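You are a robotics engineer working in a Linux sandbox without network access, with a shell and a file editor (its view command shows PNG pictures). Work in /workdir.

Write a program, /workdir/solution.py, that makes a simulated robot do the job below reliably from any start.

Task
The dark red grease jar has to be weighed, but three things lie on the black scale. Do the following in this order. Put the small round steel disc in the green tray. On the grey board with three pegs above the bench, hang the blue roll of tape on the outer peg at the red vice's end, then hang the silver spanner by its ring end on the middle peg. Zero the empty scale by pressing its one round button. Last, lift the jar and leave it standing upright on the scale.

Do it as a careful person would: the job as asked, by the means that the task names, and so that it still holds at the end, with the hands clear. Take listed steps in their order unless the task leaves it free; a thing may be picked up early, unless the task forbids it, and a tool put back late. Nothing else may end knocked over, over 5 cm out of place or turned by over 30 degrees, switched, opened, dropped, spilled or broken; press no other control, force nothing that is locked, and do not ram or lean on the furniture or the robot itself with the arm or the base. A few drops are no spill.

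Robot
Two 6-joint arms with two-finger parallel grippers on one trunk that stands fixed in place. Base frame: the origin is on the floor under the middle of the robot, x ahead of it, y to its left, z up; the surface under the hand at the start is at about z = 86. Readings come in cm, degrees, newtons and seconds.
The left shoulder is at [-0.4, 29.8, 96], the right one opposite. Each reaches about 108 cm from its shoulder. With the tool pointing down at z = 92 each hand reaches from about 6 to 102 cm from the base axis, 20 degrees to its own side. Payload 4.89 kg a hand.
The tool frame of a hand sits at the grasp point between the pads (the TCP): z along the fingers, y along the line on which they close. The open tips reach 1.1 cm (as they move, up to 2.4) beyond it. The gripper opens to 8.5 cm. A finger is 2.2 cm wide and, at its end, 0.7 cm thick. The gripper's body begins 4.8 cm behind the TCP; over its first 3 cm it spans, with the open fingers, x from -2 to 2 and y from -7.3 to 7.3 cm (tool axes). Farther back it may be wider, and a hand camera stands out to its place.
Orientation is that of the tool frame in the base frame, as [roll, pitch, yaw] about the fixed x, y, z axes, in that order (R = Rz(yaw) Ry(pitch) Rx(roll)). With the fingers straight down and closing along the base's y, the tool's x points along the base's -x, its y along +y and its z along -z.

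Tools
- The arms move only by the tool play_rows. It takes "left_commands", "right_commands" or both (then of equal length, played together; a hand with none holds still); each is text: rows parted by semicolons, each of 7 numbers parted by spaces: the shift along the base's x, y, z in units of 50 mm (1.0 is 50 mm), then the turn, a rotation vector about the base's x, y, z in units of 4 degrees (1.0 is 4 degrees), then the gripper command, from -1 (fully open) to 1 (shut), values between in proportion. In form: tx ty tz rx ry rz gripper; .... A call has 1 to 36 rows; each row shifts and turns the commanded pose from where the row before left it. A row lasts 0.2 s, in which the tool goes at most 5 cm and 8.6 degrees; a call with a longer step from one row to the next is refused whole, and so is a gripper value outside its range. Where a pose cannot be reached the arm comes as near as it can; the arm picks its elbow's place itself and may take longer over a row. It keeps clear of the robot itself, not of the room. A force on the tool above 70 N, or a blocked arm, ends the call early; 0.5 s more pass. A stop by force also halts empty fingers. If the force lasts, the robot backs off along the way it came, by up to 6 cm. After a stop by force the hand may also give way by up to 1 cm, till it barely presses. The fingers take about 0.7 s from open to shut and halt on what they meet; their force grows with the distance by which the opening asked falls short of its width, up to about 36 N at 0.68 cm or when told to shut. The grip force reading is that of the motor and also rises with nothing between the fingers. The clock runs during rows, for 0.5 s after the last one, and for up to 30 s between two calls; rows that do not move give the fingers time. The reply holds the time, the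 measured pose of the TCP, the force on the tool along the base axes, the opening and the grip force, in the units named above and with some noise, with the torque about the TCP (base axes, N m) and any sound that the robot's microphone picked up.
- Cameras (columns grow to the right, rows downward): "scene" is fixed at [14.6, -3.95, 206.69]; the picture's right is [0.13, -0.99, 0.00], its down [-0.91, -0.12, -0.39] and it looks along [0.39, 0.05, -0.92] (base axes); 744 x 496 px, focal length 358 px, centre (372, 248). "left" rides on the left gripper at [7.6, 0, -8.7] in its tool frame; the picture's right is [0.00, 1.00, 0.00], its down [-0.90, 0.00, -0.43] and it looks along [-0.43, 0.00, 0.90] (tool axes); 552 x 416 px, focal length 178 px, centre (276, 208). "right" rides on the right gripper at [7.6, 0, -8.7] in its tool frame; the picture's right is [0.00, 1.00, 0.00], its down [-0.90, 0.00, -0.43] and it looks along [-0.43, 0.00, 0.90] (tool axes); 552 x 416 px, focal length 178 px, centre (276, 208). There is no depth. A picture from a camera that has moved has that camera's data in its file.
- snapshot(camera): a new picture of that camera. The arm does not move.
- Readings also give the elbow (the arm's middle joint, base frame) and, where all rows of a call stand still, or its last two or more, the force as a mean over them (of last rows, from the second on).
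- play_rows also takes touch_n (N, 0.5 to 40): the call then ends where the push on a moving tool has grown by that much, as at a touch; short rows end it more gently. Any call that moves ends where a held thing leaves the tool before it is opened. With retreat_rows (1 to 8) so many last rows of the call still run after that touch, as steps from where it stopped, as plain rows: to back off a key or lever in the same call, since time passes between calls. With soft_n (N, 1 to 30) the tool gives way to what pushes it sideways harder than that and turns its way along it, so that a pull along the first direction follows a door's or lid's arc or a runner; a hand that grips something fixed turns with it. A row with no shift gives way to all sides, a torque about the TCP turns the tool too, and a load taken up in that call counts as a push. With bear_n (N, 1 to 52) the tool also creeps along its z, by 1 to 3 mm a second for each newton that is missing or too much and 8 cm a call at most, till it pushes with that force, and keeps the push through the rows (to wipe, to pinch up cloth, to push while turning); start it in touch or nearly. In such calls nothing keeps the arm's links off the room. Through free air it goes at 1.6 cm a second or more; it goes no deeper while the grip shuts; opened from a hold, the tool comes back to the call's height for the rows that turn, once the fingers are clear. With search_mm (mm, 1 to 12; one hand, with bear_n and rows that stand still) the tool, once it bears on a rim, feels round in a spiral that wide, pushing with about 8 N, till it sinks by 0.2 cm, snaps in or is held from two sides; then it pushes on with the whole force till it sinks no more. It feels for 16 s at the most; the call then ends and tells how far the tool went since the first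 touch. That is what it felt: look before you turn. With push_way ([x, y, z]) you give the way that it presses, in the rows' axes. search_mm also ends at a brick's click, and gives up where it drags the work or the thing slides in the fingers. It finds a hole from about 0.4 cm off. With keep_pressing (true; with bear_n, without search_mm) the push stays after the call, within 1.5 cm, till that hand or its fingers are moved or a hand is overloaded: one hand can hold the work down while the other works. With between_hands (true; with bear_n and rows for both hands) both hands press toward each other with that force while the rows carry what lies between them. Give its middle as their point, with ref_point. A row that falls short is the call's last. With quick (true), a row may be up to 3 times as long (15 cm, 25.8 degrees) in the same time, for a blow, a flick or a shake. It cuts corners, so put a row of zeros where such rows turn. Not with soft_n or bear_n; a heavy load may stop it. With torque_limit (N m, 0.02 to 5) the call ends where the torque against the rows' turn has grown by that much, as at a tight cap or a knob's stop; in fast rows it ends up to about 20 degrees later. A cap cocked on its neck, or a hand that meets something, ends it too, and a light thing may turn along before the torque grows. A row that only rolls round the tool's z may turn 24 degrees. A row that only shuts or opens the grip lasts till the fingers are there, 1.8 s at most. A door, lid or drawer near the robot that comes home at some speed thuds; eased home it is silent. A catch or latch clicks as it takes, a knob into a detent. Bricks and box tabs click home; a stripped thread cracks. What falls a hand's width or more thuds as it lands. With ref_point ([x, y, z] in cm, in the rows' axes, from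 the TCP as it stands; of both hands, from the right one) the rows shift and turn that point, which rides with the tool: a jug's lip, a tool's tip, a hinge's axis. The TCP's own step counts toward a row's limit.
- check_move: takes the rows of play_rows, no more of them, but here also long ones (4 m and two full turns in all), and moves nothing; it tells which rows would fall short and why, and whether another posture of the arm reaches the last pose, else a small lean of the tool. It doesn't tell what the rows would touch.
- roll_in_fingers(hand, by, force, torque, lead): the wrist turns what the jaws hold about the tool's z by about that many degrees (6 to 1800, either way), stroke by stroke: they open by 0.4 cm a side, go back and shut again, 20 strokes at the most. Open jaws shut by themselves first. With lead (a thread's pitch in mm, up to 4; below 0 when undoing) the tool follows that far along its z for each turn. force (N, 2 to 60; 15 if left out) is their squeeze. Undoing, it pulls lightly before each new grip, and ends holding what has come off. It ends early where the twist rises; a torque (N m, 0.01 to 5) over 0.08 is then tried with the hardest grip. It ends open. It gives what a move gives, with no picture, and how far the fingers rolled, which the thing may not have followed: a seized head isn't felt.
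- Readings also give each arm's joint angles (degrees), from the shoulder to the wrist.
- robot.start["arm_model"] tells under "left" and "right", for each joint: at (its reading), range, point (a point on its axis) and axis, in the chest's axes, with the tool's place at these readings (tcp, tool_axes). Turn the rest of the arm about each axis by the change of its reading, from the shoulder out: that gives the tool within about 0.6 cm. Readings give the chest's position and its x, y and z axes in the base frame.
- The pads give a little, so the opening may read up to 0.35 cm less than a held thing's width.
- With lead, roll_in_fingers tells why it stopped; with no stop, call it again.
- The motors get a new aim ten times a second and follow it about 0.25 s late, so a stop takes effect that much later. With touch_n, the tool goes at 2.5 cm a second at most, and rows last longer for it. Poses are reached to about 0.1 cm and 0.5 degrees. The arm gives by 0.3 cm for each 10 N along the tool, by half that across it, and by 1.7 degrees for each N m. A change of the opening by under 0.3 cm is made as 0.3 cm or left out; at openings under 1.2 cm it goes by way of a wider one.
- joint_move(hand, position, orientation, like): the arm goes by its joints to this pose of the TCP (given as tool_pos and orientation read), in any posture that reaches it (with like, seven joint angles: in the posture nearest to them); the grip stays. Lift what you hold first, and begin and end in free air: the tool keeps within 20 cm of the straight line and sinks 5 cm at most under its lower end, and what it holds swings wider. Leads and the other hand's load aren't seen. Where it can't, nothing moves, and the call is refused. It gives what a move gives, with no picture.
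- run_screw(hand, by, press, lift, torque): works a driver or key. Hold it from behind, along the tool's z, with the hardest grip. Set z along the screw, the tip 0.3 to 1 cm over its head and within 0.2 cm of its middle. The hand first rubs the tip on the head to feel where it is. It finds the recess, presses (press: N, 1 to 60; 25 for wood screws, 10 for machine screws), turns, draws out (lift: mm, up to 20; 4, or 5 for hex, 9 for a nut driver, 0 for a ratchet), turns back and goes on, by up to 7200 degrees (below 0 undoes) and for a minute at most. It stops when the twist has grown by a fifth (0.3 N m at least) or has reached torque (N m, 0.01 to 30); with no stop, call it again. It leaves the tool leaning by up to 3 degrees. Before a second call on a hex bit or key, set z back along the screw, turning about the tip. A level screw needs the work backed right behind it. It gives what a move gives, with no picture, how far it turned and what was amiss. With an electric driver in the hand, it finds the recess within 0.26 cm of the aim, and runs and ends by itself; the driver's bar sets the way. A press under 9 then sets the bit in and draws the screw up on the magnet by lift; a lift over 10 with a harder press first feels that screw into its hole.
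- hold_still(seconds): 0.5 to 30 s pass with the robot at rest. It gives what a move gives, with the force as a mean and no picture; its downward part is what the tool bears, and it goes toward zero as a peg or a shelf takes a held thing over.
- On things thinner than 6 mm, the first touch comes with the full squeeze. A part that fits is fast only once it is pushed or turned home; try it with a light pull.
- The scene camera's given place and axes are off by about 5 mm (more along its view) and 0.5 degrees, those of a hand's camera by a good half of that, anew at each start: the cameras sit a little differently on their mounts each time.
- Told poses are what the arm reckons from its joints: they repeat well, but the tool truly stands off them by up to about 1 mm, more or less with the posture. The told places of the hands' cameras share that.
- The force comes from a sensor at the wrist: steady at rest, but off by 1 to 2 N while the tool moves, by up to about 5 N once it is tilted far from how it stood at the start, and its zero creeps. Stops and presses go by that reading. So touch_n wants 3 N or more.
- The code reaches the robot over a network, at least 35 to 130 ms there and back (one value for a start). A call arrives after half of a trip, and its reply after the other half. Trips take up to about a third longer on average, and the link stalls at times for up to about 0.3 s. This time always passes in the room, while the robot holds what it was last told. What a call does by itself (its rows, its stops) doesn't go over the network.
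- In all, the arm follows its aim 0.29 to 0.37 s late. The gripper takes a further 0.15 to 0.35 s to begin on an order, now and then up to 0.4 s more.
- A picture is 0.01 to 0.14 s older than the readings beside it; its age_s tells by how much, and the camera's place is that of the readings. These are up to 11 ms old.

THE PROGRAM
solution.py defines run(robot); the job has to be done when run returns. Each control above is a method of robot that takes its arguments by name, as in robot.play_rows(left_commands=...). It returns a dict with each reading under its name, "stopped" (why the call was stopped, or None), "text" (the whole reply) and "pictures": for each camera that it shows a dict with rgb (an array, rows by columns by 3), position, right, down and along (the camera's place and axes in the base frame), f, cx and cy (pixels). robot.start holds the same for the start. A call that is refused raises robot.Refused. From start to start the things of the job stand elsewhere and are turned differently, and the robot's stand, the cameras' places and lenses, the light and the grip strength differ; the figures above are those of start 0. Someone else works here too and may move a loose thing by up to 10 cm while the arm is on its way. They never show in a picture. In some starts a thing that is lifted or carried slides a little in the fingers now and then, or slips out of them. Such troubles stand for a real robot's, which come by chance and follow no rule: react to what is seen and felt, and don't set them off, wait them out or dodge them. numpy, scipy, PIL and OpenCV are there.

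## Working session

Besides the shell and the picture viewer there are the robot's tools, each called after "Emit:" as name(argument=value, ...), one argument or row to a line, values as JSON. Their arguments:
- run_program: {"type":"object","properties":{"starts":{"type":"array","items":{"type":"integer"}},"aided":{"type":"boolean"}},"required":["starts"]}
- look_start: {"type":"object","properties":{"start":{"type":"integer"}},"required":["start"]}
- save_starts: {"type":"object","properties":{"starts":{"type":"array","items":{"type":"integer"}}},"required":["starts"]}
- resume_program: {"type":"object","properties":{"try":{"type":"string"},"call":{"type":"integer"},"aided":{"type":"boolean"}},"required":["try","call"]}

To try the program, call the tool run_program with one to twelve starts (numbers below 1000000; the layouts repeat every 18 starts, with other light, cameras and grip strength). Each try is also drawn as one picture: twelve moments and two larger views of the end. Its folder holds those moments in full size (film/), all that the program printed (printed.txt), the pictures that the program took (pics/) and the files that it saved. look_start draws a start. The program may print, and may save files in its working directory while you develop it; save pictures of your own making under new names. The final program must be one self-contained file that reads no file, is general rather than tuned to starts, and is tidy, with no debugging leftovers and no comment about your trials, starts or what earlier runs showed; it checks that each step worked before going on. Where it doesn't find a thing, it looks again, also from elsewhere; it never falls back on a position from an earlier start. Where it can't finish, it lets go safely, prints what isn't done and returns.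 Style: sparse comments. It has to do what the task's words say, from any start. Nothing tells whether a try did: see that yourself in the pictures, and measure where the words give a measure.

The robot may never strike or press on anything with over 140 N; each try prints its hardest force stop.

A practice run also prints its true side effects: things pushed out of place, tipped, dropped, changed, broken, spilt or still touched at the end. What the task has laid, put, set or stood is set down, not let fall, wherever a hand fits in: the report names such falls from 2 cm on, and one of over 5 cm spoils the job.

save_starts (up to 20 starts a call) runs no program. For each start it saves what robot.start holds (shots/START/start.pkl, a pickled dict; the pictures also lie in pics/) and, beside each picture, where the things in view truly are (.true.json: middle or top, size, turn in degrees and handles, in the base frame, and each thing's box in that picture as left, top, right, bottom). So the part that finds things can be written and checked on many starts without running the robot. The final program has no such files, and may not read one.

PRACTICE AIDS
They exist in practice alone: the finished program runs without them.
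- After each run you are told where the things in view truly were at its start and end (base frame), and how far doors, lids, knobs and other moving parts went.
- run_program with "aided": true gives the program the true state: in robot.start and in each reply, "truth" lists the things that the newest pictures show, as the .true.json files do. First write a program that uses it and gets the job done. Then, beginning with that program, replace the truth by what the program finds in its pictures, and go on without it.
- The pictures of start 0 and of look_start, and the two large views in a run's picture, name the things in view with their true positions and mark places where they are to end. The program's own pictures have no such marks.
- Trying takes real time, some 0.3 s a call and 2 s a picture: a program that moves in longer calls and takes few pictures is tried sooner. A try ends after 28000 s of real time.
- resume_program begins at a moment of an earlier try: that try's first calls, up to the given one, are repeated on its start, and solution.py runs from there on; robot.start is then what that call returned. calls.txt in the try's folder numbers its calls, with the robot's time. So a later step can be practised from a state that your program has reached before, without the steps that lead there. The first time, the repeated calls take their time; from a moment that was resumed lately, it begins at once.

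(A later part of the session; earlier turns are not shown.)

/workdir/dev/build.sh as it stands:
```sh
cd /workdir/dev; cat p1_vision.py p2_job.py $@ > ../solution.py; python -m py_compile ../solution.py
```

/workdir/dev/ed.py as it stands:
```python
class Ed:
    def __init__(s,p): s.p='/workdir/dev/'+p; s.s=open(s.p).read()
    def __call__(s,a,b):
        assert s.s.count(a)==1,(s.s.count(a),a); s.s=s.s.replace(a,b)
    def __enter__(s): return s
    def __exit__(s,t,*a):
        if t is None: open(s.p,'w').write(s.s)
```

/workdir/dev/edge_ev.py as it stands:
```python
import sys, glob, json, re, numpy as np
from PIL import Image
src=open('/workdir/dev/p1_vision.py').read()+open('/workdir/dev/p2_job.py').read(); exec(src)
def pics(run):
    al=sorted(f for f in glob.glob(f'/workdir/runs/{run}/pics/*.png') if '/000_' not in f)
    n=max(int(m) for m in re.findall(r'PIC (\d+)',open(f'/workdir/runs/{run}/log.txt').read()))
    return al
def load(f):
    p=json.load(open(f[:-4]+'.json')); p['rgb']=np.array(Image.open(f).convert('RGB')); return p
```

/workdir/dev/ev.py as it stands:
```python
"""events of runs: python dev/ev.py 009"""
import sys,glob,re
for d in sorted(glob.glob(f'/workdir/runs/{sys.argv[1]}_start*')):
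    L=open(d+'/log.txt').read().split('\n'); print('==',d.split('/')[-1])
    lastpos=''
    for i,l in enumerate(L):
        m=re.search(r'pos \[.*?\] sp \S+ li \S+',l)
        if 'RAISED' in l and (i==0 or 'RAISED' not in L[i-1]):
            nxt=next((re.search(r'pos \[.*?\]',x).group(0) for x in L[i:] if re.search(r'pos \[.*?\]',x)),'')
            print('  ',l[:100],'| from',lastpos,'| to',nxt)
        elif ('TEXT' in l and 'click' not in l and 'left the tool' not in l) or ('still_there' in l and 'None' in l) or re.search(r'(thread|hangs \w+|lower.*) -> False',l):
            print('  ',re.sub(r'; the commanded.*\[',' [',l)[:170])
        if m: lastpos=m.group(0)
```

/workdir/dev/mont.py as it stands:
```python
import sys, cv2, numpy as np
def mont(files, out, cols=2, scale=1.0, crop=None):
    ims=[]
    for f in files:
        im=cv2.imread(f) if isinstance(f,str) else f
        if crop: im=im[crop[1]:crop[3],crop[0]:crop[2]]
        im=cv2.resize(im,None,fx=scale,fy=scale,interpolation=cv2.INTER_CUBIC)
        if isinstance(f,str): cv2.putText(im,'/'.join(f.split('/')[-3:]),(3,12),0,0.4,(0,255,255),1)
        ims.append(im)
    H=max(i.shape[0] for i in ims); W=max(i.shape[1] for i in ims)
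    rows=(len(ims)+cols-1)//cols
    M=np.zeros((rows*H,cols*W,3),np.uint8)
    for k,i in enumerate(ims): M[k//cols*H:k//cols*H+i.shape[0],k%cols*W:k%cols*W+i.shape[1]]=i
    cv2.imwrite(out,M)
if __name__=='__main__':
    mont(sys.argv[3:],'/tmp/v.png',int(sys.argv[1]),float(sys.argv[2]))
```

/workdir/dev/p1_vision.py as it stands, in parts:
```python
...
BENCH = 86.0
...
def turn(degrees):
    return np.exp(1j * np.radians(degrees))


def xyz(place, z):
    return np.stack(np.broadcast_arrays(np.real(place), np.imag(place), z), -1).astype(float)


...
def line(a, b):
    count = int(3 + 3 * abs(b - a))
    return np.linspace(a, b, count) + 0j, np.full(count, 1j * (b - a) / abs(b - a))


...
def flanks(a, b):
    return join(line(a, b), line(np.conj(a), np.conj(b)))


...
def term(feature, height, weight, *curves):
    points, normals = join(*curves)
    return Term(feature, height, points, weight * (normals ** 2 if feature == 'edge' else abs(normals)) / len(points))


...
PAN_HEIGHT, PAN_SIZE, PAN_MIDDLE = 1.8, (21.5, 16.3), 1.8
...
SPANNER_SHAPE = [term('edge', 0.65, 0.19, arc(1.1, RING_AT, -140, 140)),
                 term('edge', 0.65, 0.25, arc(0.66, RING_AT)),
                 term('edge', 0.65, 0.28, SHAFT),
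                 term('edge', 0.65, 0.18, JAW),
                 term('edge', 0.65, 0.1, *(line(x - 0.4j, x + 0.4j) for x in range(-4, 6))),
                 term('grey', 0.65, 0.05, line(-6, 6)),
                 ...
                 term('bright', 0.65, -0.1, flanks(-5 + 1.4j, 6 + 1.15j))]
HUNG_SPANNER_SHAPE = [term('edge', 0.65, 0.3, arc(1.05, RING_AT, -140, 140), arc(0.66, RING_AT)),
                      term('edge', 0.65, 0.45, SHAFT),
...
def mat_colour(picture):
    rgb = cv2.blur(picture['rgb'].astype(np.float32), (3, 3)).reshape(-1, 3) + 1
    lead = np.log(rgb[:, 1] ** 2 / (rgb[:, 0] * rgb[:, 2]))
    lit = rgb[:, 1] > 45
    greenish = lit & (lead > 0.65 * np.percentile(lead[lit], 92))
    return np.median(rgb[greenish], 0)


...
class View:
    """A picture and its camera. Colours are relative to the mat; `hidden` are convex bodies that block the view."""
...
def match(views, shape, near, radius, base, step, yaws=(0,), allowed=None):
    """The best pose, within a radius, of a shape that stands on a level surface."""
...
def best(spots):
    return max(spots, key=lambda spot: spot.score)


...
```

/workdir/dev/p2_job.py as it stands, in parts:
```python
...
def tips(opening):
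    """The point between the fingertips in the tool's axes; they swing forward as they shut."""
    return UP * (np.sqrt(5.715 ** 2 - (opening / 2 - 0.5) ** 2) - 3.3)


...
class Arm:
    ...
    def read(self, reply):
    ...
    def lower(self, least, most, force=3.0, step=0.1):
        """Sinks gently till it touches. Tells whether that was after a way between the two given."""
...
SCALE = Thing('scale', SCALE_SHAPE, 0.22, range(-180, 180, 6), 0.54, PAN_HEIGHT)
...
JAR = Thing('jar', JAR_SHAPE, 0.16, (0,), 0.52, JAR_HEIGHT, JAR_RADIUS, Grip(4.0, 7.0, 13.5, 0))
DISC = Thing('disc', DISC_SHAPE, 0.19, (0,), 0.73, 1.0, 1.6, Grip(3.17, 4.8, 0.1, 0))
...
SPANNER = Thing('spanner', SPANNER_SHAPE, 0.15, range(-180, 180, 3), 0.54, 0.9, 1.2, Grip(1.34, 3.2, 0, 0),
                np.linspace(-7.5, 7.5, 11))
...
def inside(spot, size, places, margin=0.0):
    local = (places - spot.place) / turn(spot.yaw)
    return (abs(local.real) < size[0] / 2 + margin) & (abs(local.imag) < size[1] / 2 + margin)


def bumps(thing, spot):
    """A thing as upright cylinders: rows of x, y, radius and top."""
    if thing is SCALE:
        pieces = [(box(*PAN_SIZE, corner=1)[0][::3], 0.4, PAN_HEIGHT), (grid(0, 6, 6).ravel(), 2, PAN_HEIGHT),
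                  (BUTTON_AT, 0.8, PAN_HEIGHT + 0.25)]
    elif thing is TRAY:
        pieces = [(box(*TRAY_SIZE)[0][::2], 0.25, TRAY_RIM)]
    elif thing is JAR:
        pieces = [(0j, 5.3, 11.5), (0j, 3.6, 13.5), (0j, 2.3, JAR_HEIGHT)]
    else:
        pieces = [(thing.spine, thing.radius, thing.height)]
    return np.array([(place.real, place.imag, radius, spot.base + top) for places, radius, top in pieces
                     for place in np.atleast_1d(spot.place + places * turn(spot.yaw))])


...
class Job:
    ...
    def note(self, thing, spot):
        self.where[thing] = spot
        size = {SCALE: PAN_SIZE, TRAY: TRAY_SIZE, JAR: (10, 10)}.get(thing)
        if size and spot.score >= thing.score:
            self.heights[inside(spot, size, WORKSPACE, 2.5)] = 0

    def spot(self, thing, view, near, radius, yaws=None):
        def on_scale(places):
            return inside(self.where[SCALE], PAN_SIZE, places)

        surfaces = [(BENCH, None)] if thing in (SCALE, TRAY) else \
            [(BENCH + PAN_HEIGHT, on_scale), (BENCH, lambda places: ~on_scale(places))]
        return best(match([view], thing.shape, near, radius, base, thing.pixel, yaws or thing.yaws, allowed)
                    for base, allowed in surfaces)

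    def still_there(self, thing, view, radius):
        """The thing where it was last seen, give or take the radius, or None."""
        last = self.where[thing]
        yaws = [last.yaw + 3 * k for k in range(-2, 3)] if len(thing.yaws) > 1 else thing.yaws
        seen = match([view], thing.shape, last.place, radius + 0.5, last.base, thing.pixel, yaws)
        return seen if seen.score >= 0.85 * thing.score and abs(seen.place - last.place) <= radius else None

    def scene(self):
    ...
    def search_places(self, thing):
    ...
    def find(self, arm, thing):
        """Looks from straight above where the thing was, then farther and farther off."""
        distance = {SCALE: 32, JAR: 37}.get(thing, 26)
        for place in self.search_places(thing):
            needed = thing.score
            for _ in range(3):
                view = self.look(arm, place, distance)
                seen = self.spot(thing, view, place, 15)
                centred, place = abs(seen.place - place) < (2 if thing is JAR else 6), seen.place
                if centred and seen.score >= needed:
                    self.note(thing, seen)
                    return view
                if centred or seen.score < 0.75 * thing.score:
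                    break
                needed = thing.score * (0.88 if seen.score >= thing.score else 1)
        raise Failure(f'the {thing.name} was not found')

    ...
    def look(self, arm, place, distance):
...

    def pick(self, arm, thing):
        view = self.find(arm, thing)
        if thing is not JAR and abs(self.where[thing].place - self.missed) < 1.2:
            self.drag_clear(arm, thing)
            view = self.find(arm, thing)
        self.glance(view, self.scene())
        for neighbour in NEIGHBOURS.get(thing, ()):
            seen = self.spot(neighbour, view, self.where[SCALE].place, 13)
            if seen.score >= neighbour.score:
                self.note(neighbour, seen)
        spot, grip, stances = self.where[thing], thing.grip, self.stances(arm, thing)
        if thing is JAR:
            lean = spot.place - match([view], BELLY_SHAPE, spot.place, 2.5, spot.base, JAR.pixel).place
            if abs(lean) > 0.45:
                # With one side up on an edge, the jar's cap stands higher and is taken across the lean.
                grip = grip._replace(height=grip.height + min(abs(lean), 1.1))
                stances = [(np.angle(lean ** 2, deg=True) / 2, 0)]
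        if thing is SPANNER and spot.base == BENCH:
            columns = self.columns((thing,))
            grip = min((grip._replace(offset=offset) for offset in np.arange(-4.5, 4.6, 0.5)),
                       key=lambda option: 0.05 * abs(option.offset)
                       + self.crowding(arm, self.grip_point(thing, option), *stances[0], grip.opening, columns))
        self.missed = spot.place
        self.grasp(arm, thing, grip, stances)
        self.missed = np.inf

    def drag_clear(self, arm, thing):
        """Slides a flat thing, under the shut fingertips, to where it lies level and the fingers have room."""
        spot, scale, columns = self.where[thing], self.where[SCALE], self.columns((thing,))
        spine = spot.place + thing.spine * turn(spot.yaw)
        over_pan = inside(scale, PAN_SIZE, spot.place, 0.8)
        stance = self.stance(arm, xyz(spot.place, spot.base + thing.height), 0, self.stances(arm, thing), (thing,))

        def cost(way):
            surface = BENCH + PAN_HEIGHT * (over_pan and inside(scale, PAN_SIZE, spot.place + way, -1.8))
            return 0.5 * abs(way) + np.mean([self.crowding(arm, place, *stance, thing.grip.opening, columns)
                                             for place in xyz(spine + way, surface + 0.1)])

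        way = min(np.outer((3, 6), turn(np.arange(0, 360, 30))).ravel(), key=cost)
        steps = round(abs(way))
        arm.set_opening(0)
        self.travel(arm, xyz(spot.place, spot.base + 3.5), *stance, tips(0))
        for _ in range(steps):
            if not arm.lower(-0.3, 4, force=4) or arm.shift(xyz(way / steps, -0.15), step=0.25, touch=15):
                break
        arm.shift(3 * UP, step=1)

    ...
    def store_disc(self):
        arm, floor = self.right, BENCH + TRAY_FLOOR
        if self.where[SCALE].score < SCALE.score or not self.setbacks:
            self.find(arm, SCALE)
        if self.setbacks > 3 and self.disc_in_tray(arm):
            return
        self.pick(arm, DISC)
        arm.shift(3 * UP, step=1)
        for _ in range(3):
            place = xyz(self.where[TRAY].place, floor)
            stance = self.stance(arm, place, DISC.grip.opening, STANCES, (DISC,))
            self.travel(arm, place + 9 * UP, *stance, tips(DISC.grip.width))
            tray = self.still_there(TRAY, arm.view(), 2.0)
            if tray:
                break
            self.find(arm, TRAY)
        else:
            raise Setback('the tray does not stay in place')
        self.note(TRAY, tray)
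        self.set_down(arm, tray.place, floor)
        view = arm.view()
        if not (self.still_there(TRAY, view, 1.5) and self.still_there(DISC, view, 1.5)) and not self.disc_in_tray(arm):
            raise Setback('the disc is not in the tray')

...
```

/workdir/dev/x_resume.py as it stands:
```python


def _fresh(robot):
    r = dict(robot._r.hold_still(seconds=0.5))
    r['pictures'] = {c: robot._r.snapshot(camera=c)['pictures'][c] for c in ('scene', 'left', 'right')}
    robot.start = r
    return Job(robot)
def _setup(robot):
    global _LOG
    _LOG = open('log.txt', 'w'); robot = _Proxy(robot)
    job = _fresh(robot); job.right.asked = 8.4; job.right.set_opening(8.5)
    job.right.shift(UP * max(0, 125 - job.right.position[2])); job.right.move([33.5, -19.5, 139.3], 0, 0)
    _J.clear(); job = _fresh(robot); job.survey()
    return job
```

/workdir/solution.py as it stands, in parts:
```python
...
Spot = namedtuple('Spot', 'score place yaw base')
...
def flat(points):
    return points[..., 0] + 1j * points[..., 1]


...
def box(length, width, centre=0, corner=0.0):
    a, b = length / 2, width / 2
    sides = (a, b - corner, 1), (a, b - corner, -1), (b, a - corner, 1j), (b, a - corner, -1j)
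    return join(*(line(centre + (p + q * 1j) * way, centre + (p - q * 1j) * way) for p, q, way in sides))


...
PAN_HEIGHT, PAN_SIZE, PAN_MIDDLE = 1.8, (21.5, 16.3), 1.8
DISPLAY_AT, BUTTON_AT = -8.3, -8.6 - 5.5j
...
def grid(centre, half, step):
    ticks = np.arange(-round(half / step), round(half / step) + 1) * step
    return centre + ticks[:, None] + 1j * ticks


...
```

```bash
cd /workdir; cat > /tmp/e2.py <<'E'
import sys; sys.path.insert(0,'/workdir/dev')
from edge_ev import *
from multiprocessing import Pool
def one(a):
    f,near=a
    p=load(f); mat=mat_colour(load(f.rsplit('/',1)[0]+'/202_right.png'))
    v=View(p,mat); out=f[14:]+' z=%.0f '%p['position'][2]
    for rise in (0,0.6,1.2,1.8):
        s=match([v],SPANNER_SHAPE,near,3,BENCH+rise,0.15,SPANNER.yaws)
        out+=' | %.2f (%.1f %.1f) %4.0f'%(s.score,s.place.real,s.place.imag,s.yaw)
    return out
import os
L=[]
al=[f for f in pics('030_start109') if 'right' in f[-12:]]
for lo,hi,near in ((283,290,52.6-9.4j),(319,326,53.7-1.2j),(356,363,48-14.2j),(392,420,54.6-2.7j),(469,476,47-13.2j),(501,508,47-12j),(536,543,56.1+.2j),(572,581,43.1+4.2j)):
    L+=[(f,near) for f in al if lo<=int(os.path.basename(f)[:3])<=hi]
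with Pool(2) as P:
    for r in P.map(one,L): print(r)
E
python /tmp/e2.py
```

```text
030_start109/pics/283_right.png z=112  | 0.62 (52.7 -9.4)    1 | 0.63 (52.5 -9.4)    1 | 0.61 (52.5 -9.5)    2 | 0.57 (52.4 -9.5)    2
030_start109/pics/287_right.png z=104  | 0.71 (52.3 -9.5)    2 | 0.79 (52.3 -9.6)    2 | 0.87 (52.3 -9.6)    2 | 0.81 (52.3 -9.6)    2
030_start109/pics/289_right.png z=101  | 0.61 (52.3 -9.6)    2 | 0.69 (52.3 -9.6)    2 | 0.82 (52.3 -9.6)    2 | 0.77 (52.3 -9.6)    2
030_start109/pics/319_right.png z=112  | 0.68 (53.9 -0.9)   50 | 0.73 (53.8 -1.0)   50 | 0.79 (53.8 -1.0)   50 | 0.78 (53.7 -1.1)   50
030_start109/pics/323_right.png z=104  | 0.66 (53.8 -1.2)   50 | 0.71 (53.7 -1.2)   50 | 0.81 (53.7 -1.2)   50 | 0.79 (53.7 -1.1)   50
030_start109/pics/325_right.png z=101  | 0.49 (53.5 -1.0)   48 | 0.55 (53.6 -1.1)   50 | 0.68 (53.7 -1.1)   50 | 0.65 (53.7 -1.1)   50
030_start109/pics/356_right.png z=112  | 0.73 (48.0 -14.0)   94 | 0.70 (48.0 -14.0)   94 | 0.62 (48.0 -14.1)   94 | 0.58 (48.0 -14.2)   94
030_start109/pics/360_right.png z=102  | 0.57 (47.9 -14.0)   95 | 0.52 (47.9 -13.6)  -85 | 0.50 (47.9 -13.1)  -86 | 0.50 (47.9 -12.6)  -86
030_start109/pics/362_right.png z=99  | 0.57 (47.9 -14.0)   95 | 0.48 (48.0 -13.6)   94 | 0.41 (47.9 -14.2)   92 | 0.42 (48.0 -14.1)   93
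030_start109/pics/392_right.png z=112  | 0.55 (54.3 -2.9) -152 | 0.54 (54.3 -2.9) -152 | 0.51 (54.4 -2.8) -152 | 0.50 (54.6 -2.8) -153
030_start109/pics/396_right.png z=102  | 0.49 (54.3 -2.6) -152 | 0.44 (54.4 -2.5) -152 | 0.44 (53.7 -3.3) -150 | 0.42 (53.7 -3.2) -151
030_start109/pics/398_right.png z=99  | 0.42 (54.3 -2.6) -152 | 0.40 (54.1 -2.8) -152 | 0.35 (54.4 -2.8) -154 | 0.33 (54.5 -2.8) -153
030_start109/pics/402_right.png z=112  | 0.55 (53.8 -3.1) -153 | 0.58 (54.0 -3.0) -152 | 0.61 (54.2 -2.9) -152 | 0.59 (54.4 -2.8) -152
030_start109/pics/406_right.png z=115  | -0.00 (51.6 -2.7) -180 | -0.00 (56.7 -2.6) -102 | -0.00 (56.9 -3.3)  -90 | 0.01 (57.6 -2.9)    8
030_start109/pics/409_right.png z=111  | -0.00 (56.7 -4.3)  -84 | -0.00 (56.7 -1.5)   90 | -0.00 (55.8 -2.0)  -87 | -0.00 (52.2 -4.0)   87
030_start109/pics/412_right.png z=111  | -0.00 (51.6 -2.7) -180 | -0.00 (51.6 -2.7) -180 | -0.00 (51.6 -2.7) -180 | -0.00 (52.1 -2.2)   90
030_start109/pics/416_right.png z=112  | 0.58 (53.9 -2.6) -158 | 0.57 (54.1 -2.7) -157 | 0.56 (54.4 -2.8) -157 | 0.54 (54.6 -3.1) -158
030_start109/pics/418_right.png z=112  | 0.50 (53.9 -3.1) -153 | 0.54 (54.0 -3.0) -152 | 0.57 (54.2 -2.9) -152 | 0.55 (54.3 -2.8) -152
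030_start109/pics/469_right.png z=112  | 0.66 (46.9 -13.5) -113 | 0.72 (46.8 -13.4) -112 | 0.77 (46.9 -13.3) -113 | 0.77 (46.9 -13.2) -113
030_start109/pics/473_right.png z=102  | 0.68 (46.9 -12.7) -113 | 0.71 (46.9 -12.9) -113 | 0.77 (46.8 -13.0) -113 | 0.68 (46.8 -13.2) -113
030_start109/pics/475_right.png z=99  | 0.54 (46.8 -12.9) -110 | 0.58 (46.9 -12.8) -112 | 0.53 (46.7 -13.3) -112 | 0.49 (46.6 -13.6) -113
030_start109/pics/501_right.png z=112  | 0.54 (47.2 -12.0)  -93 | 0.59 (47.1 -11.8)  -92 | 0.65 (47.1 -11.7)  -92 | 0.66 (47.1 -11.8)  -92
030_start109/pics/505_right.png z=104  | 0.77 (46.9 -11.8)  -91 | 0.82 (46.9 -11.7)  -91 | 0.89 (46.9 -11.7)  -92 | 0.85 (46.9 -11.8)  -92
030_start109/pics/507_right.png z=101  | 0.72 (46.9 -11.7)  -91 | 0.78 (46.9 -11.7)  -91 | 0.88 (47.0 -11.7)  -92 | 0.80 (46.9 -11.7)  -92
030_start109/pics/536_right.png z=112  | 0.78 (55.9 0.0) -105 | 0.76 (55.9 0.1) -105 | 0.70 (55.9 0.2) -104 | 0.63 (55.9 0.3) -104
030_start109/pics/540_right.png z=102  | 0.63 (55.8 0.0) -106 | 0.66 (55.8 -0.1) -105 | 0.57 (55.8 0.1) -105 | 0.53 (55.8 0.3) -104
030_start109/pics/542_right.png z=99  | 0.59 (55.8 -0.0) -105 | 0.55 (55.8 -0.1) -106 | 0.45 (55.8 0.2) -106 | 0.45 (55.8 0.4) -105
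030_start109/pics/572_right.png z=112  | 0.80 (42.9 4.6)  148 | 0.84 (42.9 4.5)  148 | 0.84 (43.0 4.4)  148 | 0.83 (43.0 4.4)  148
030_start109/pics/576_right.png z=102  | 0.61 (44.9 3.1)  147 | 0.59 (44.5 3.4)  147 | 0.65 (43.2 4.3)  147 | 0.65 (42.7 4.5)  148
030_start109/pics/580_right.png z=112  | 0.82 (42.6 4.7)  148 | 0.86 (42.8 4.6)  148 | 0.87 (42.9 4.4)  148 | 0.83 (43.1 4.3)  148
```

```bash
cd /workdir/dev; python - <<'E'
from ed import Ed
with Ed('p1_vision.py') as rep:
    rep("""HUNG_SPANNER_SHAPE = [""", """EDGEWISE_SHAPE = [term('edge', 1.8, 0.45, flanks(-6 + 0.24j, 6 + 0.24j)),
                  term('bright', 1.8, 0.55, line(-8, 8)),
                  term('bright', 1.8, -0.55, flanks(-7 + 0.8j, 7 + 0.8j))]
HUNG_SPANNER_SHAPE = [""")
with Ed('p2_job.py') as rep:
    rep("""def bumps(thing, spot):""", """def locate(thing, view, near, radius, base, yaws, allowed=None):
    \"\"\"A spanner that is off the pan may lean on its edge, and is then seen higher up.\"\"\"
    rises = (0, 1.2) if thing is SPANNER and base == BENCH else (0,)
    return best(match([view], thing.shape, near, radius, base + rise, thing.pixel, yaws, allowed)
                for rise in rises)._replace(base=base)


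def bumps(thing, spot):""")
    rep("""        return best(match([view], thing.shape, near, radius, base, thing.pixel, yaws or thing.yaws, allowed)
                    for base, allowed in surfaces)
""", """        return best(locate(thing, view, near, radius, base, yaws or thing.yaws, allowed) for base, allowed in surfaces)
""")
    rep("seen = match([view], thing.shape, last.place, radius + 0.5, last.base, thing.pixel, yaws)",
        "seen = locate(thing, view, last.place, radius + 0.5, last.base, yaws)")
    rep("""        for place in self.search_places(thing):
            needed = thing.score
            for _ in range(3):
                view = self.look(arm, place, distance)
                seen = self.spot(thing, view, place, 15)
""", """        for count, place in enumerate(self.search_places(thing)):
            needed = thing.score
            for _ in range(3):
                view = self.look(arm, place, distance)
                seen = self.spot(thing, view, place, 15)
                if thing is SPANNER and count == 0 and seen.score < 0.85 * needed and self.lay_flat(arm, view, place):
                    continue
""")
    rep("self.drag_clear(arm, thing)\n", "self.drag_clear(arm, thing, np.arange(0, 360, 30))\n")
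    rep("""    def drag_clear(self, arm, thing):
""", """    def lay_flat(self, arm, view, near):
        \"\"\"Tips the spanner over if it has come to stand on its narrow edge. Tells whether it had.\"\"\"
        seen = match([view], EDGEWISE_SHAPE, near, 15, BENCH, SPANNER.pixel, range(0, 180, 3))
        if seen.score < 0.68:
            return False
        self.note(SPANNER, seen)
        self.drag_clear(arm, SPANNER, seen.yaw + np.array([90, -90]))
        return True

    def drag_clear(self, arm, thing, bearings):
""")
    rep("turn(np.arange(0, 360, 30))).ravel()", "turn(bearings)).ravel()")
    rep("xyz(spot.place, spot.base + 3.5), *stance, tips(0))", "xyz(spot.place, BENCH + PAN_HEIGHT + 3), *stance, tips(0))")
    rep("arm.lower(-0.3, 4, force=4)", "arm.lower(-0.3, 5.5, force=4)")
E
cd ..; sh dev/build.sh; awk 'length>120' solution.py; sh dev/build.sh p3_log.py x_resume.py x_a.py; grep -n "" runs/030_start109/calls.txt | sed -n '595,602p'
```

```text
595:595 957.2 s play_rows
596:596 958.2 s play_rows
597:597 958.2 s snapshot
598:598 963.5 s play_rows
599:599 963.6 s snapshot
600:600 965.5 s play_rows
601:601 967.8 s play_rows
602:602 969.0 s play_rows
```

```bash
cd /workdir; grep -n "" runs/029_start109/calls.txt | sed -n '296,304p'; tail -2 runs/029_start109/calls.txt; awk '$2<=514' runs/029_start109/calls.txt | tail -3; sed -i 's/^SEED = .*/SEED = 3/' dev/x_a.py; sh dev/build.sh p3_log.py x_resume.py x_a.py
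```

```text
296:296 507.5 s play_rows
297:297 509.7 s play_rows
298:298 513.6 s play_rows
299:299 513.7 s snapshot
300:300 514.5 s snapshot
301:301 517.7 s play_rows
302:302 520.4 s play_rows
303:303 520.5 s snapshot
304:304 524.1 s play_rows
389 648.5 s snapshot
390 648.6 s snapshot
297 509.7 s play_rows
298 513.6 s play_rows
299 513.7 s snapshot
```

Emit:
resume_program(
  try="029_start109",
  call=298,
  aided=true,
)

```text
start 109: the program ran to its end; ended at 2293 s after 994 calls; force stops 0; side effects: scale was pushed out of place; picture: runs/031_start109/film.png
truly, at the start (base frame, cm): steel setting disc middle [39.5, -7.2, 88.3], turned 180.0 degrees; green pass tray middle [64.6, -18.9, 87.5], turned 165.0 degrees; insulating tape middle [41.3, -0.5, 88.7], turned -90.0 degrees; right peg top [98.0, -12.0, 132.3], turned -90.0 degrees; spanner middle [51.3, -3.0, 88.2], turned -79.0 degrees; middle peg top [98.0, 4.0, 132.3], turned -90.0 degrees; parts scale tare button middle [34.4, -10.0, 87.9], slid to -0.0 (shut 0.0, open 0.2); grease jar middle [44.5, 17.6, 93.5], turned 152.0 degrees; parts scale pan top [44.8, -4.5, 87.8], turned -90.0 degrees
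truly, at the end (base frame, cm): steel setting disc middle [64.6, -19.1, 86.9], turned 61.0 degrees; green pass tray middle [64.6, -18.9, 87.5], turned 165.0 degrees; insulating tape middle [97.4, -12.0, 130.6], turned 90.0 degrees; right peg top [98.0, -12.0, 132.3], turned -90.0 degrees; spanner middle [48.7, -3.3, 86.4], turned 92.0 degrees; middle peg top [98.0, 4.0, 132.3], turned -90.0 degrees; parts scale tare button middle [25.9, -11.3, 87.9], slid to -0.0 (shut 0.0, open 0.2); grease jar middle [44.5, 17.6, 93.5], turned 152.0 degrees; parts scale pan top [36.0, -5.2, 87.8], turned -87.0 degrees; parts scale middle [34.2, -5.3, 86.9], turned -87.0 degrees; gauge plunger middle [75.0, 1.0, 98.5], slid to -0.0 (shut 0.0, open 4.0); blue rag middle [59.9, -34.5, 86.3], its own corners [[54.0, -29.5, 86.1], [53.9, -30.1, 86.3], [54.1, -30.1, 86.5], [54.4, -29.6, 86.6]], 27% lying open; hex key middle [56.0, 35.0, 86.2], turned -82.0 degrees; throttle knob middle [78.5, 24.0, 90.1], turned to 90.0 degrees (shut -90.0, open 90.0); flat screwdriver middle [69.0, 30.0, 87.5], turned -87.0 degrees
truly, parts that move: parts scale tare button slides from 0 (shut) to 2 (open) mm: -0 at the start, -0 to -0 on the way, -0 at the end; gauge plunger slides from 0 (shut) to 40 (open) mm: -0 at the start, -0 to -0 on the way, -0 at the end; vice jaw slides from 0 (shut) to 80 (open) mm: -0 at the start, -0 to -0 on the way, -0 at the end; vice screw bar turns from 0 (shut) to 200 (open) degrees: -0 at the start, -0 to -0 on the way, -0 at the end; throttle knob turns from -90 (shut) to 90 (open) degrees: 90 at the start, 90 to 90 on the way, 90 at the end; hand valve lever turns from -20 (shut) to 20 (open) degrees: -20 at the start, -20 to -20 on the way, -20 at the end;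 test cylinder rod slides from 0 (shut) to 60 (open) mm: 0 at the start, 0 to 0 on the way, 0 at the end
== 0 call 55 out -0.0 side 0 ([56.9, -4.0, 87.4], 50.0)
Trying again: the spanner does not lie as expected.
Trying again: the spanner does not lie as expected.
Trying again: the spanner does not lie as expected.
== 1 call 166 out -0.5 side -1 ([45.6, -12.2, 88.2], 5.0)
== 2 call 198 out 1.6 side -1 ([42.0, -15.3, 87.4], -17.0)
== 3 call 231 out 0.9 side -1 ([46.0, -14.5, 87.6], 30.0)
== 4 call 265 out 2.4 side -1 ([43.0, -14.9, 87.6], 43.0)
== 5 call 299 out 1.5 side 0 ([55.0, -7.0, 87.7], -135.0)
Trying again: the hand met something over the spanner.
Trying again: the hand met something over the spanner.
== 6 call 390 out 0.2 side -1 ([44.3, -13.0, 88.0], 132.0)
== 7 call 424 out 1.1 side 0 ([54.2, -4.4, 86.4], 86.0)
Trying again: the hand met something over the spanner.
== 8 call 484 out 1.5 side 1 ([43.7, 5.5, 87.8], -120.0)
Trying again: the spanner slipped out of the fingers.
== 9 call 547 out 1.4 side -1 ([53.4, -13.9, 86.4], -89.0)
== 10 call 581 out 0.2 side 1 ([51.5, 4.6, 86.4], 104.0)
Trying again: the spanner slipped out of the fingers.
== 11 call 631 out -0.1 side 1 ([52.2, 2.1, 87.4], 70.0)
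Trying again: the fingers missed the spanner.
Trying again: the fingers missed the spanner.
Trying again: the fingers missed the spanner.
Trying again: the fingers missed the spanner.
Trying again: the fingers missed the spanner.
Trying again: the fingers did not find the surface beside the spanner.
Trying again: the fingers missed the spanner.
Trying again: the fingers missed the spanner.
Trying again: the fingers did not find the surface beside the spanner.
Trying again: the fingers did not find the surface beside the spanner.
Trying again: the fingers missed the spanner.
Trying again: the fingers did not find the surface beside the spanner.
FAILED it went wrong 12 times ([48.7, -3.3, 86.4], 92.0)
```

```bash
cd /workdir; python dev/ev.py 031 | grep -v "out of reach" | cut -c1-190; grep -n "note scale" runs/031_start109/log.txt; python - <<'E'
import re
for l in open('/workdir/runs/031_start109/log.txt'):
    m=re.search(r'F \[(.*?)\]',l)
    if m:
        f=[float(x) for x in m.group(1).split()]
        if (f[0]**2+f[1]**2)**.5>3.5: print(l[:140].rstrip())
E
```

```text
== 031_start109
    64 629.6 still_there spanner -> None 
    64 629.6 grasp RAISED Setback('the spanner does not lie as expected') | from pos [59.57 -0.26 90.16] sp 51 li 0 | to pos [59.63 -0.30 95.16]
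    94 685.9 still_there spanner -> None 
    94 685.9 grasp RAISED Setback('the spanner does not lie as expected') | from pos [59.29 0.88 90.19] sp 49 li 0 | to pos [59.27 0.83 95.21]
   118 732.1 still_there spanner -> None 
   118 732.1 grasp RAISED Setback('the spanner does not lie as expected') | from pos [57.17 1.93 90.15] sp 48 li 0 | to pos [57.15 1.92 95.14]
   309 1043.6 grasp RAISED Setback('the hand met something over the spanner') | from pos [53.12 -8.94 90.11] sp -135 li 0 | to pos [53.13 -8.90 95.13]
   340 1109.8 grasp RAISED Setback('the hand met something over the spanner') | from pos [53.39 -10.33 90.13] sp -123 li -0 | to pos [53.37 -10.31 95.10]
   434 1297.2 grasp RAISED Setback('the hand met something over the spanner') | from pos [54.37 -0.92 90.11] sp 85 li 0 | to pos [54.32 -0.94 95.15]
   513 1446.6 move RAISED Slip('the spanner slipped out of the fingers') | from pos [43.46 -15.50 88.70] sp 88 li -0 | to pos [43.42 -15.51 91.74]
   595 1579.4 move RAISED Slip('the spanner slipped out of the fingers') | from pos [50.84 6.96 88.46] sp 104 li -0 | to pos [50.82 6.95 91.47]
   645 1661.0 grasp RAISED Setback('the fingers missed the spanner') | from pos [51.93 2.33 90.21] sp 70 li 0 | to pos [51.96 2.33 95.25]
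   674 1715.4 grasp RAISED Setback('the fingers missed the spanner') | from pos [51.37 0.48 90.25] sp 77 li -0 | to pos [51.31 0.47 95.25]
   703 1770.2 grasp RAISED Setback('the fingers missed the spanner') | from pos [50.96 0.30 90.20] sp 84 li 0 | to pos [50.96 0.31 95.28]
   732 1824.8 grasp RAISED Setback('the fingers missed the spanner') | from pos [50.84 -1.13 90.23] sp 88 li 0 | to pos [50.70 -1.15 95.24]
   761 1880.2 grasp RAISED Setback('the fingers missed the spanner') | from pos [50.51 -2.54 90.21] sp 91 li -0 | to pos [50.53 -2.51 95.21]
   788 1938.2 lower -0.10 1.60 -> False 
   788 1938.2 grasp RAISED Setback('the fingers did not find the surface beside the spanner') | from pos [50.51 -2.70 89.10] sp 93 li 0 | to pos [50.49 -2.70 94.11]
   818 1998.5 grasp RAISED Setback('the fingers missed the spanner') | from pos [48.07 -2.60 90.22] sp 93 li 0 | to pos [48.03 -2.61 95.21]
   848 2058.7 grasp RAISED Setback('the fingers missed the spanner') | from pos [47.61 -3.58 90.19] sp 93 li -0 | to pos [47.57 -3.60 95.21]
   875 2116.3 lower -0.10 1.60 -> False 
   875 2116.3 grasp RAISED Setback('the fingers did not find the surface beside the spanner') | from pos [49.45 -2.39 89.16] sp 94 li 0 | to pos [49.44 -2.41 94.18]
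   902 2173.6 lower -0.10 1.60 -> False 
   902 2173.6 grasp RAISED Setback('the fingers did not find the surface beside the spanner') | from pos [48.58 -4.51 89.12] sp 92 li 0 | to pos [48.59 -4.50 94.08]
   932 2233.9 grasp RAISED Setback('the fingers missed the spanner') | from pos [46.69 -3.31 90.23] sp 93 li 0 | to pos [46.62 -3.33 95.21]
   959 2291.3 lower -0.10 1.60 -> False 
   959 2291.3 grasp RAISED Setback('the fingers did not find the surface beside the spanner') | from pos [48.49 -3.32 89.12] sp 94 li 0 | to pos [48.43 -3.29 94.13]
17: 13 540.3 note scale [0.78 (42.75 -4.40) 0.01 86.00] -> None 
24: 16 548.8 note scale [0.83 (42.78 -4.53) 0.07 86.00] -> None 
 79 664.6 move [54.68 -0.62 89.24] t15 -> False pos [54.79 -0.72 89.49] sp 51 li 0 F [ 5.6 -2.7  3.7] op 0.00
 81 667.5 move [54.22 0.22 89.28] t15 -> False pos [54.22 0.25 89.42] sp 51 li 0 F [ 3.6 -2.3  3. ] op 0.00
 83 670.2 move [53.68 1.16 89.25] t15 -> False pos [53.73 1.05 89.35] sp 51 li 0 F [ 3.4 -1.6  2.6] op 0.00
107 716.4 move [53.76 -1.29 90.22] t15 -> False pos [53.83 -1.37 90.48] sp 49 li 0 F [ 4.6 -1.2  6.1] op 0.00
324 1082.0 move [53.00 -3.91 90.04] t15 -> False pos [53.11 -4.05 90.18] sp -132 li 0 F [ 0.7 -3.6  4. ] op 0.00
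326 1085.0 move [52.58 -3.13 90.03] t15 -> False pos [52.53 -3.15 90.19] sp -132 li 0 F [ 0.9 -3.9  5.9] op 0.00
328 1088.1 move [52.02 -2.26 90.05] t15 -> False pos [52.09 -2.31 90.19] sp -132 li 0 F [ 0.9 -3.6  5.3] op 0.00
444 1324.0 move [53.24 -4.55 88.84] t15 -> False pos [53.36 -4.52 89.00] sp 86 li 0 F [ 5.1 -0.3  1.9] op 0.00
445 1325.2 move [53.36 -4.52 83.50] t4 -> True pos [53.33 -4.48 88.99] sp 86 li 0 F [ 3.6 -0.4  0.3] op 0.00
446 1327.0 move [52.33 -4.48 88.84] t15 -> False pos [52.33 -4.50 88.87] sp 86 li 0 F [ 3.5 -0.9  0.9] op 0.00
448 1330.9 move [51.28 -4.51 88.26] t15 -> False pos [51.38 -4.52 88.42] sp 86 li 0 F [5.5 0.4 3.7] op 0.00
771 1907.5 move [49.91 -2.41 88.86] t15 -> False pos [50.02 -2.35 89.01] sp 93 li 0 F [ 3.7 -1.4  3.8] op 0.00
773 1910.6 move [49.01 -2.35 88.86] t15 -> False pos [49.03 -2.38 88.92] sp 93 li 0 F [ 3.7 -0.6  1.6] op 0.00
802 1971.7 move [47.69 -2.26 88.84] t15 -> False pos [47.80 -2.31 89.00] sp 93 li 0 F [5.  0.4 3.8] op 0.00
830 2029.0 move [47.18 -3.83 88.84] t15 -> False pos [47.27 -3.75 89.01] sp 93 li 0 F [2.8 2.4 3.4] op 0.00
916 2207.1 move [46.21 -2.60 88.84] t15 -> False pos [46.28 -2.61 89.00] sp 92 li 0 F [ 4.3 -1.6  4. ] op 0.00
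```

```bash
cd /workdir; awk '$1>=56 && $1<=66' runs/031_start109/log.txt | grep -v HELD | cut -c1-130; grep still_there runs/031_start109/log.txt | awk '{print $6}' | tr -d '[' | sort -n | head -20 | tr '\n' ' '; ls runs/031_start109/pics | grep png | sed -n 20,40p | tr '\n' ' '
```

```text
 56 619.0 move [44.92 -8.88 86.00] -> False pos [50.63 -3.94 103.27] sp 41 li 0 F [-0.1 -0.4  0.4] op 3.25
 57 620.9 move [50.65 -3.96 86.00] -> False pos [58.30 -3.95 103.31] sp 0 li 0 F [-0.4 -0.3  0.3] op 3.25
 58 620.9 PIC 14 right
 58 620.9 spot spanner -> [0.76 (56.63 -3.87) -127.54 86.00] 
 58 620.9 note spanner [0.76 (56.63 -3.87) -127.54 86.00] -> None 
 59 620.9 PIC 15 scene
 59 620.9 spot jar -> [0.27 (47.88 6.41) 0 86.00] 
 59 620.9 spot jar -> [0.79 (44.49 17.91) 0 86.00] 
 59 620.9 spot tray -> [0.76 (64.24 -18.59) 167.03 86.00] 
 59 620.9 spot tray -> [0.87 (64.38 -18.63) 165.05 86.00] 
 59 620.9 stance [59.37 -0.30 86.00] -> [52.46 0] 
 59 620.9 set_opening 3.20 -> None pos [58.30 -3.95 103.31] sp 0 li 0 F [-0.4 -0.3  0.3] op 3.25
 60 624.8 move [59.37 -0.30 101.00] -> False pos [59.38 -0.32 103.30] sp 52 li 0 F [ 0.6 -0.2  0.6] op 3.25
 61 626.3 move [59.37 -0.30 91.40] -> False pos [59.35 -0.29 93.76] sp 52 li 0 F [ 0.6  0.  -0.1] op 3.25
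 62 626.3 PIC 16 right
 62 626.3 still_there spanner -> [0.57 (56.73 -3.82) -129.25 86.00] 
 62 626.3 note spanner [0.57 (56.73 -3.82) -129.25 86.00] -> None 
 63 629.6 move [59.58 -0.34 87.90] t6 -> False pos [59.57 -0.26 90.16] sp 51 li 0 F [ 0.1 -0.1  0.6] op 3.25
 64 629.6 PIC 17 right
 64 629.6 still_there spanner -> None 
 64 629.6 grasp RAISED Setback('the spanner does not lie as expected')
 65 631.3 move [59.57 -0.26 95.16] -> False pos [59.63 -0.30 95.16] sp 51 li 0 F [ 0.2 -0.4 -0.3] op 3.25
 66 633.0 move [54.87 -6.19 86.00] -> False pos [59.63 -0.30 103.29] sp 51 li 0 F [ 0.1  0.  -0.9] op 3.25
None None None 0.48 0.50 0.51 0.51 0.52 0.53 0.53 0.54 0.54 0.54 0.54 0.54 0.55 0.55 0.55 0.56 0.56 1105_right.png 1106_scene.png 1110_right.png 1112_right.png 1121_right.png 1134_right.png 1135_scene.png 1139_right.png 1141_right.png 1150_right.png 1164_right.png 1165_scene.png 1169_right.png 1171_right.png 1177_right.png 1191_right.png 1192_scene.png 1196_right.png 1198_right.png 1207_right.png 1221_right.png 
```

```bash
cd /workdir; cat > /tmp/e3.py <<'E'
import sys,os; sys.path.insert(0,'/workdir/dev')
from edge_ev import *
from mont import mont
al=sorted([f for f in glob.glob('/workdir/runs/031_start109/pics/*right.png') if '/000_' not in f],key=lambda f:int(os.path.basename(f).split('_')[0]))
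mat=mat_colour(load(al[0])); sel=[]
for f in al:
    n=int(os.path.basename(f).split('_')[0]); p=load(f)
    if 350<n<450 and p['position'][2]<100:
        v=View(p,mat); out=f[14:]; sel.append(f)
        for rise in (0,0.6,1.2,1.8):
            s=match([v],SPANNER_SHAPE,56-3j,3,BENCH+rise,0.15,range(-140,-120,3))
            out+=' | %.2f (%.1f %.1f) %4.0f'%(s.score,s.place.real,s.place.imag,s.yaw)
        print(out)
mont(sel[:4],'/tmp/a.png',2,1)
E
python /tmp/e3.py
```

```text
031_start109/pics/381_right.png | 0.24 (58.7 -1.1) -126 | 0.16 (57.8 -2.2) -140 | 0.18 (57.1 -0.8) -130 | 0.22 (58.7 -1.1) -127
031_start109/pics/418_right.png | 0.46 (56.7 -3.9) -130 | 0.47 (56.5 -4.2) -130 | 0.42 (56.5 -4.0) -129 | 0.38 (58.8 -1.3) -139
031_start109/pics/449_right.png | 0.46 (56.1 -2.6) -133 | 0.48 (56.0 -2.9) -132 | 0.41 (56.1 -2.8) -131 | 0.41 (56.2 -2.4) -129
```

View /tmp/a.png

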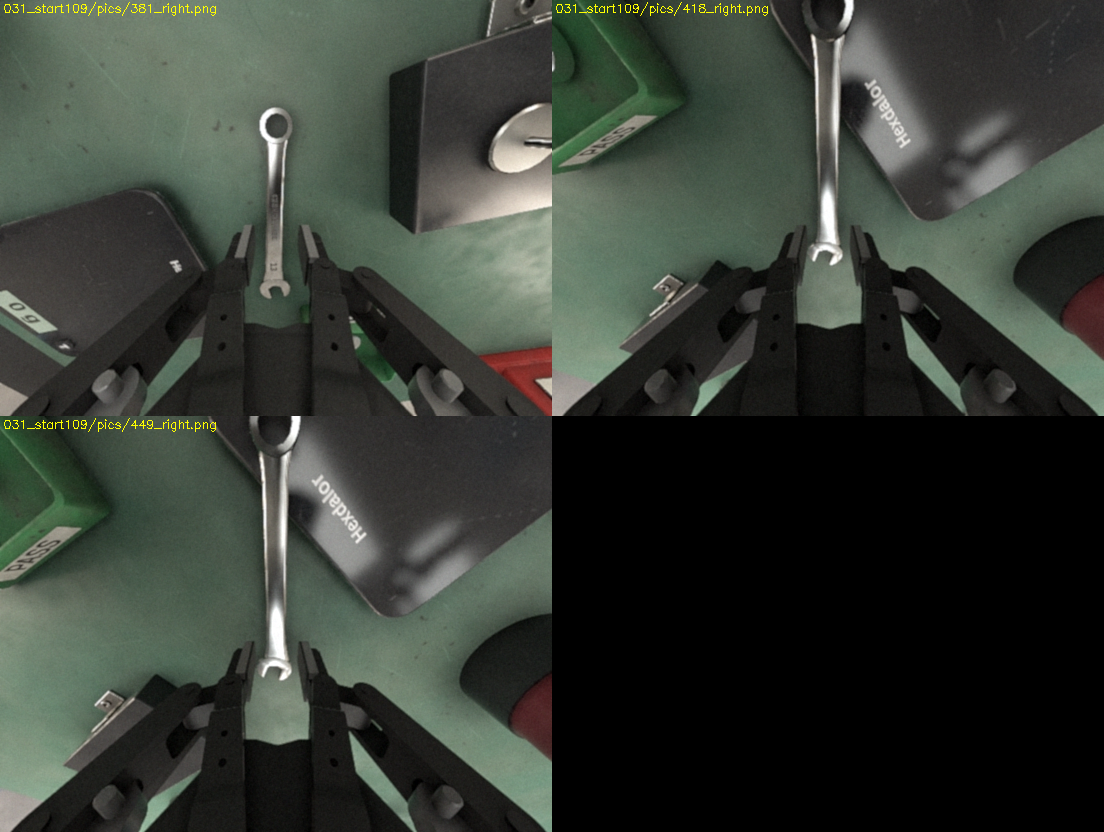

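```bash
cd /workdir/dev; python - <<'E'
from ed import Ed
with Ed('p2_job.py') as rep:
    rep("""        return seen if seen.score >= 0.85 * thing.score and abs(seen.place - last.place) <= radius else None
""", """        needed = (0.7 if thing is SPANNER else 0.85) * thing.score
        return seen if seen.score >= needed and abs(seen.place - last.place) <= radius else None
""")
    rep("""        pieces = [(box(*PAN_SIZE, corner=1)[0][::3], 0.4, PAN_HEIGHT), (grid(0, 6, 6).ravel(), 2, PAN_HEIGHT),
                  (BUTTON_AT, 0.8, PAN_HEIGHT + 0.25)]
""", """        pieces = [(box(*np.subtract(PAN_SIZE, 2 * inset))[0][::3], inset, PAN_HEIGHT) for inset in (1.5, 4.5)]
        pieces += [(BUTTON_AT, 0.8, PAN_HEIGHT + 0.25)]
""")
    rep("""        over_pan = inside(scale, PAN_SIZE, spot.place, 0.8)
""", "")
    rep("""            surface = BENCH + PAN_HEIGHT * (over_pan and inside(scale, PAN_SIZE, spot.place + way, -1.8))
""", """            surface = spot.base if inside(scale, PAN_SIZE, spot.place + way, -1.8) else BENCH
""")
    rep("""    def pick(self, arm, thing):
        view = self.find(arm, thing)
""", """    def pick(self, arm, thing):
        if thing is DISC or self.setbacks and thing is not JAR:
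            self.find(arm, SCALE)
        view = self.find(arm, thing)
""")
    rep("""        if self.where[SCALE].score < SCALE.score or not self.setbacks:
            self.find(arm, SCALE)
""", "")
E
cd ..; sh dev/build.sh; awk 'length>120' solution.py; python - <<'E'
exec(open('/workdir/solution.py').read())
b=bumps(SCALE,Spot(1,0j,0,86)); print(len(b))
g=grid(0,12,0.25); d=(abs(g[...,None]-flat(b))-b[:,2]).min(-1)
ins=inside(Spot(1,0j,0,86),PAN_SIZE,g,-0.8); print('max gap inside',d[ins].max(), 'extent',abs(g[d<0].real).max(),abs(g[d<0].imag).max())
E
sed -i 's/^SEED = .*/SEED = 3/' dev/x_a.py; sh dev/build.sh p3_log.py x_resume.py x_a.py
```

```text
111
max gap inside -0.20366546539564845 extent 10.5 8.0
```

Emit:
resume_program(
  try="029_start109",
  call=298,
  aided=true,
)

```text
start 109: the program ran to its end; ended at 1788 s after 778 calls; force stops 0; side effects: spanner is still touched; picture: runs/032_start109/film.png
truly, at the start (base frame, cm): steel setting disc middle [39.5, -7.2, 88.3], turned 180.0 degrees; green pass tray middle [64.6, -18.9, 87.5], turned 165.0 degrees; insulating tape middle [41.3, -0.5, 88.7], turned -90.0 degrees; right peg top [98.0, -12.0, 132.3], turned -90.0 degrees; spanner middle [51.3, -3.0, 88.2], turned -79.0 degrees; middle peg top [98.0, 4.0, 132.3], turned -90.0 degrees; parts scale tare button middle [34.4, -10.0, 87.9], slid to -0.0 (shut 0.0, open 0.2); grease jar middle [44.5, 17.6, 93.5], turned 152.0 degrees; parts scale pan top [44.8, -4.5, 87.8], turned -90.0 degrees
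truly, at the end (base frame, cm): steel setting disc middle [64.6, -19.1, 86.9], turned 60.0 degrees; green pass tray middle [64.6, -18.9, 87.5], turned 165.0 degrees; insulating tape middle [97.4, -12.0, 130.6], turned 90.0 degrees; right peg top [98.0, -12.0, 132.3], turned -90.0 degrees; spanner middle [44.8, -2.1, 91.1], turned 88.0 degrees; middle peg top [98.0, 4.0, 132.3], turned -90.0 degrees; parts scale tare button middle [34.4, -10.0, 87.9], slid to -0.0 (shut 0.0, open 0.2); grease jar middle [44.5, 17.7, 93.5], turned 153.0 degrees; parts scale pan top [44.8, -4.5, 87.8], turned -90.0 degrees; parts scale middle [43.0, -4.5, 86.9], turned -90.0 degrees; gauge plunger middle [75.0, 1.0, 98.5], slid to -0.0 (shut 0.0, open 4.0); blue rag middle [59.9, -34.5, 86.3], its own corners [[54.0, -29.5, 86.1], [53.9, -30.1, 86.3], [54.1, -30.1, 86.5], [54.4, -29.6, 86.6]], 27% lying open; hex key middle [56.0, 35.0, 86.2], turned -82.0 degrees
truly, parts that move: parts scale tare button slides from 0 (shut) to 2 (open) mm: -0 at the start, -0 to -0 on the way, -0 at the end; gauge plunger slides from 0 (shut) to 40 (open) mm: -0 at the start, -0 to -0 on the way, -0 at the end; throttle knob turns from -90 (shut) to 90 (open) degrees: 90 at the start, 90 to 90 on the way, 90 at the end; test cylinder rod slides from 0 (shut) to 60 (open) mm: 0 at the start, 0 to 0 on the way, 0 at the end; hand valve lever turns from -20 (shut) to 20 (open) degrees: -20 at the start, -20 to -20 on the way, -20 at the end; vice jaw slides from 0 (shut) to 80 (open) mm: -0 at the start, -0 to -0 on the way, -0 at the end; vice screw bar turns from 0 (shut) to 200 (open) degrees: -0 at the start, -0 to -0 on the way, -0 at the end
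== 0 call 55 out -0.0 side 0 ([57.1, -4.2, 87.4], 52.0)
Trying again: the fingers missed the spanner.
== 1 call 123 out -0.5 side -1 ([45.7, -13.0, 88.0], 16.0)
Trying again: the hand met something over the spanner.
== 2 call 190 out 1.6 side -1 ([42.3, -15.1, 87.4], -17.0)
== 3 call 223 out 0.9 side -1 ([45.8, -14.2, 87.8], 42.0)
== 4 call 256 out 2.4 side -1 ([43.7, -14.8, 87.7], 48.0)
== 5 call 290 out 1.5 side 0 ([55.4, -7.1, 87.7], -131.0)
== 6 call 325 out 0.2 side -1 ([42.1, -14.7, 87.7], 141.0)
== 7 call 359 out 1.1 side 0 ([57.7, -4.0, 86.4], 89.0)
== 8 call 394 out 1.5 side 1 ([44.9, 4.2, 88.0], -105.0)
Trying again: the hand met something over the spanner.
Trying again: the hand met something over the spanner.
== 9 call 494 out 1.4 side -1 ([50.2, -14.9, 87.7], -86.0)
== 10 call 528 out 0.2 side 1 ([48.2, 4.7, 87.9], 82.0)
Trying again: the spanner slipped out of the fingers.
== 11 call 594 out -0.1 side 1 ([47.3, 5.8, 87.7], 67.0)
Trying again: the spanner slipped out of the fingers.
== 12 call 660 out 1.9 side -1 ([47.4, -14.3, 87.8], 92.0)
== 13 call 693 out 2.1 side 0 ([56.3, -9.0, 86.4], 93.0)
Trying again: the spanner slipped out of the fingers.
```

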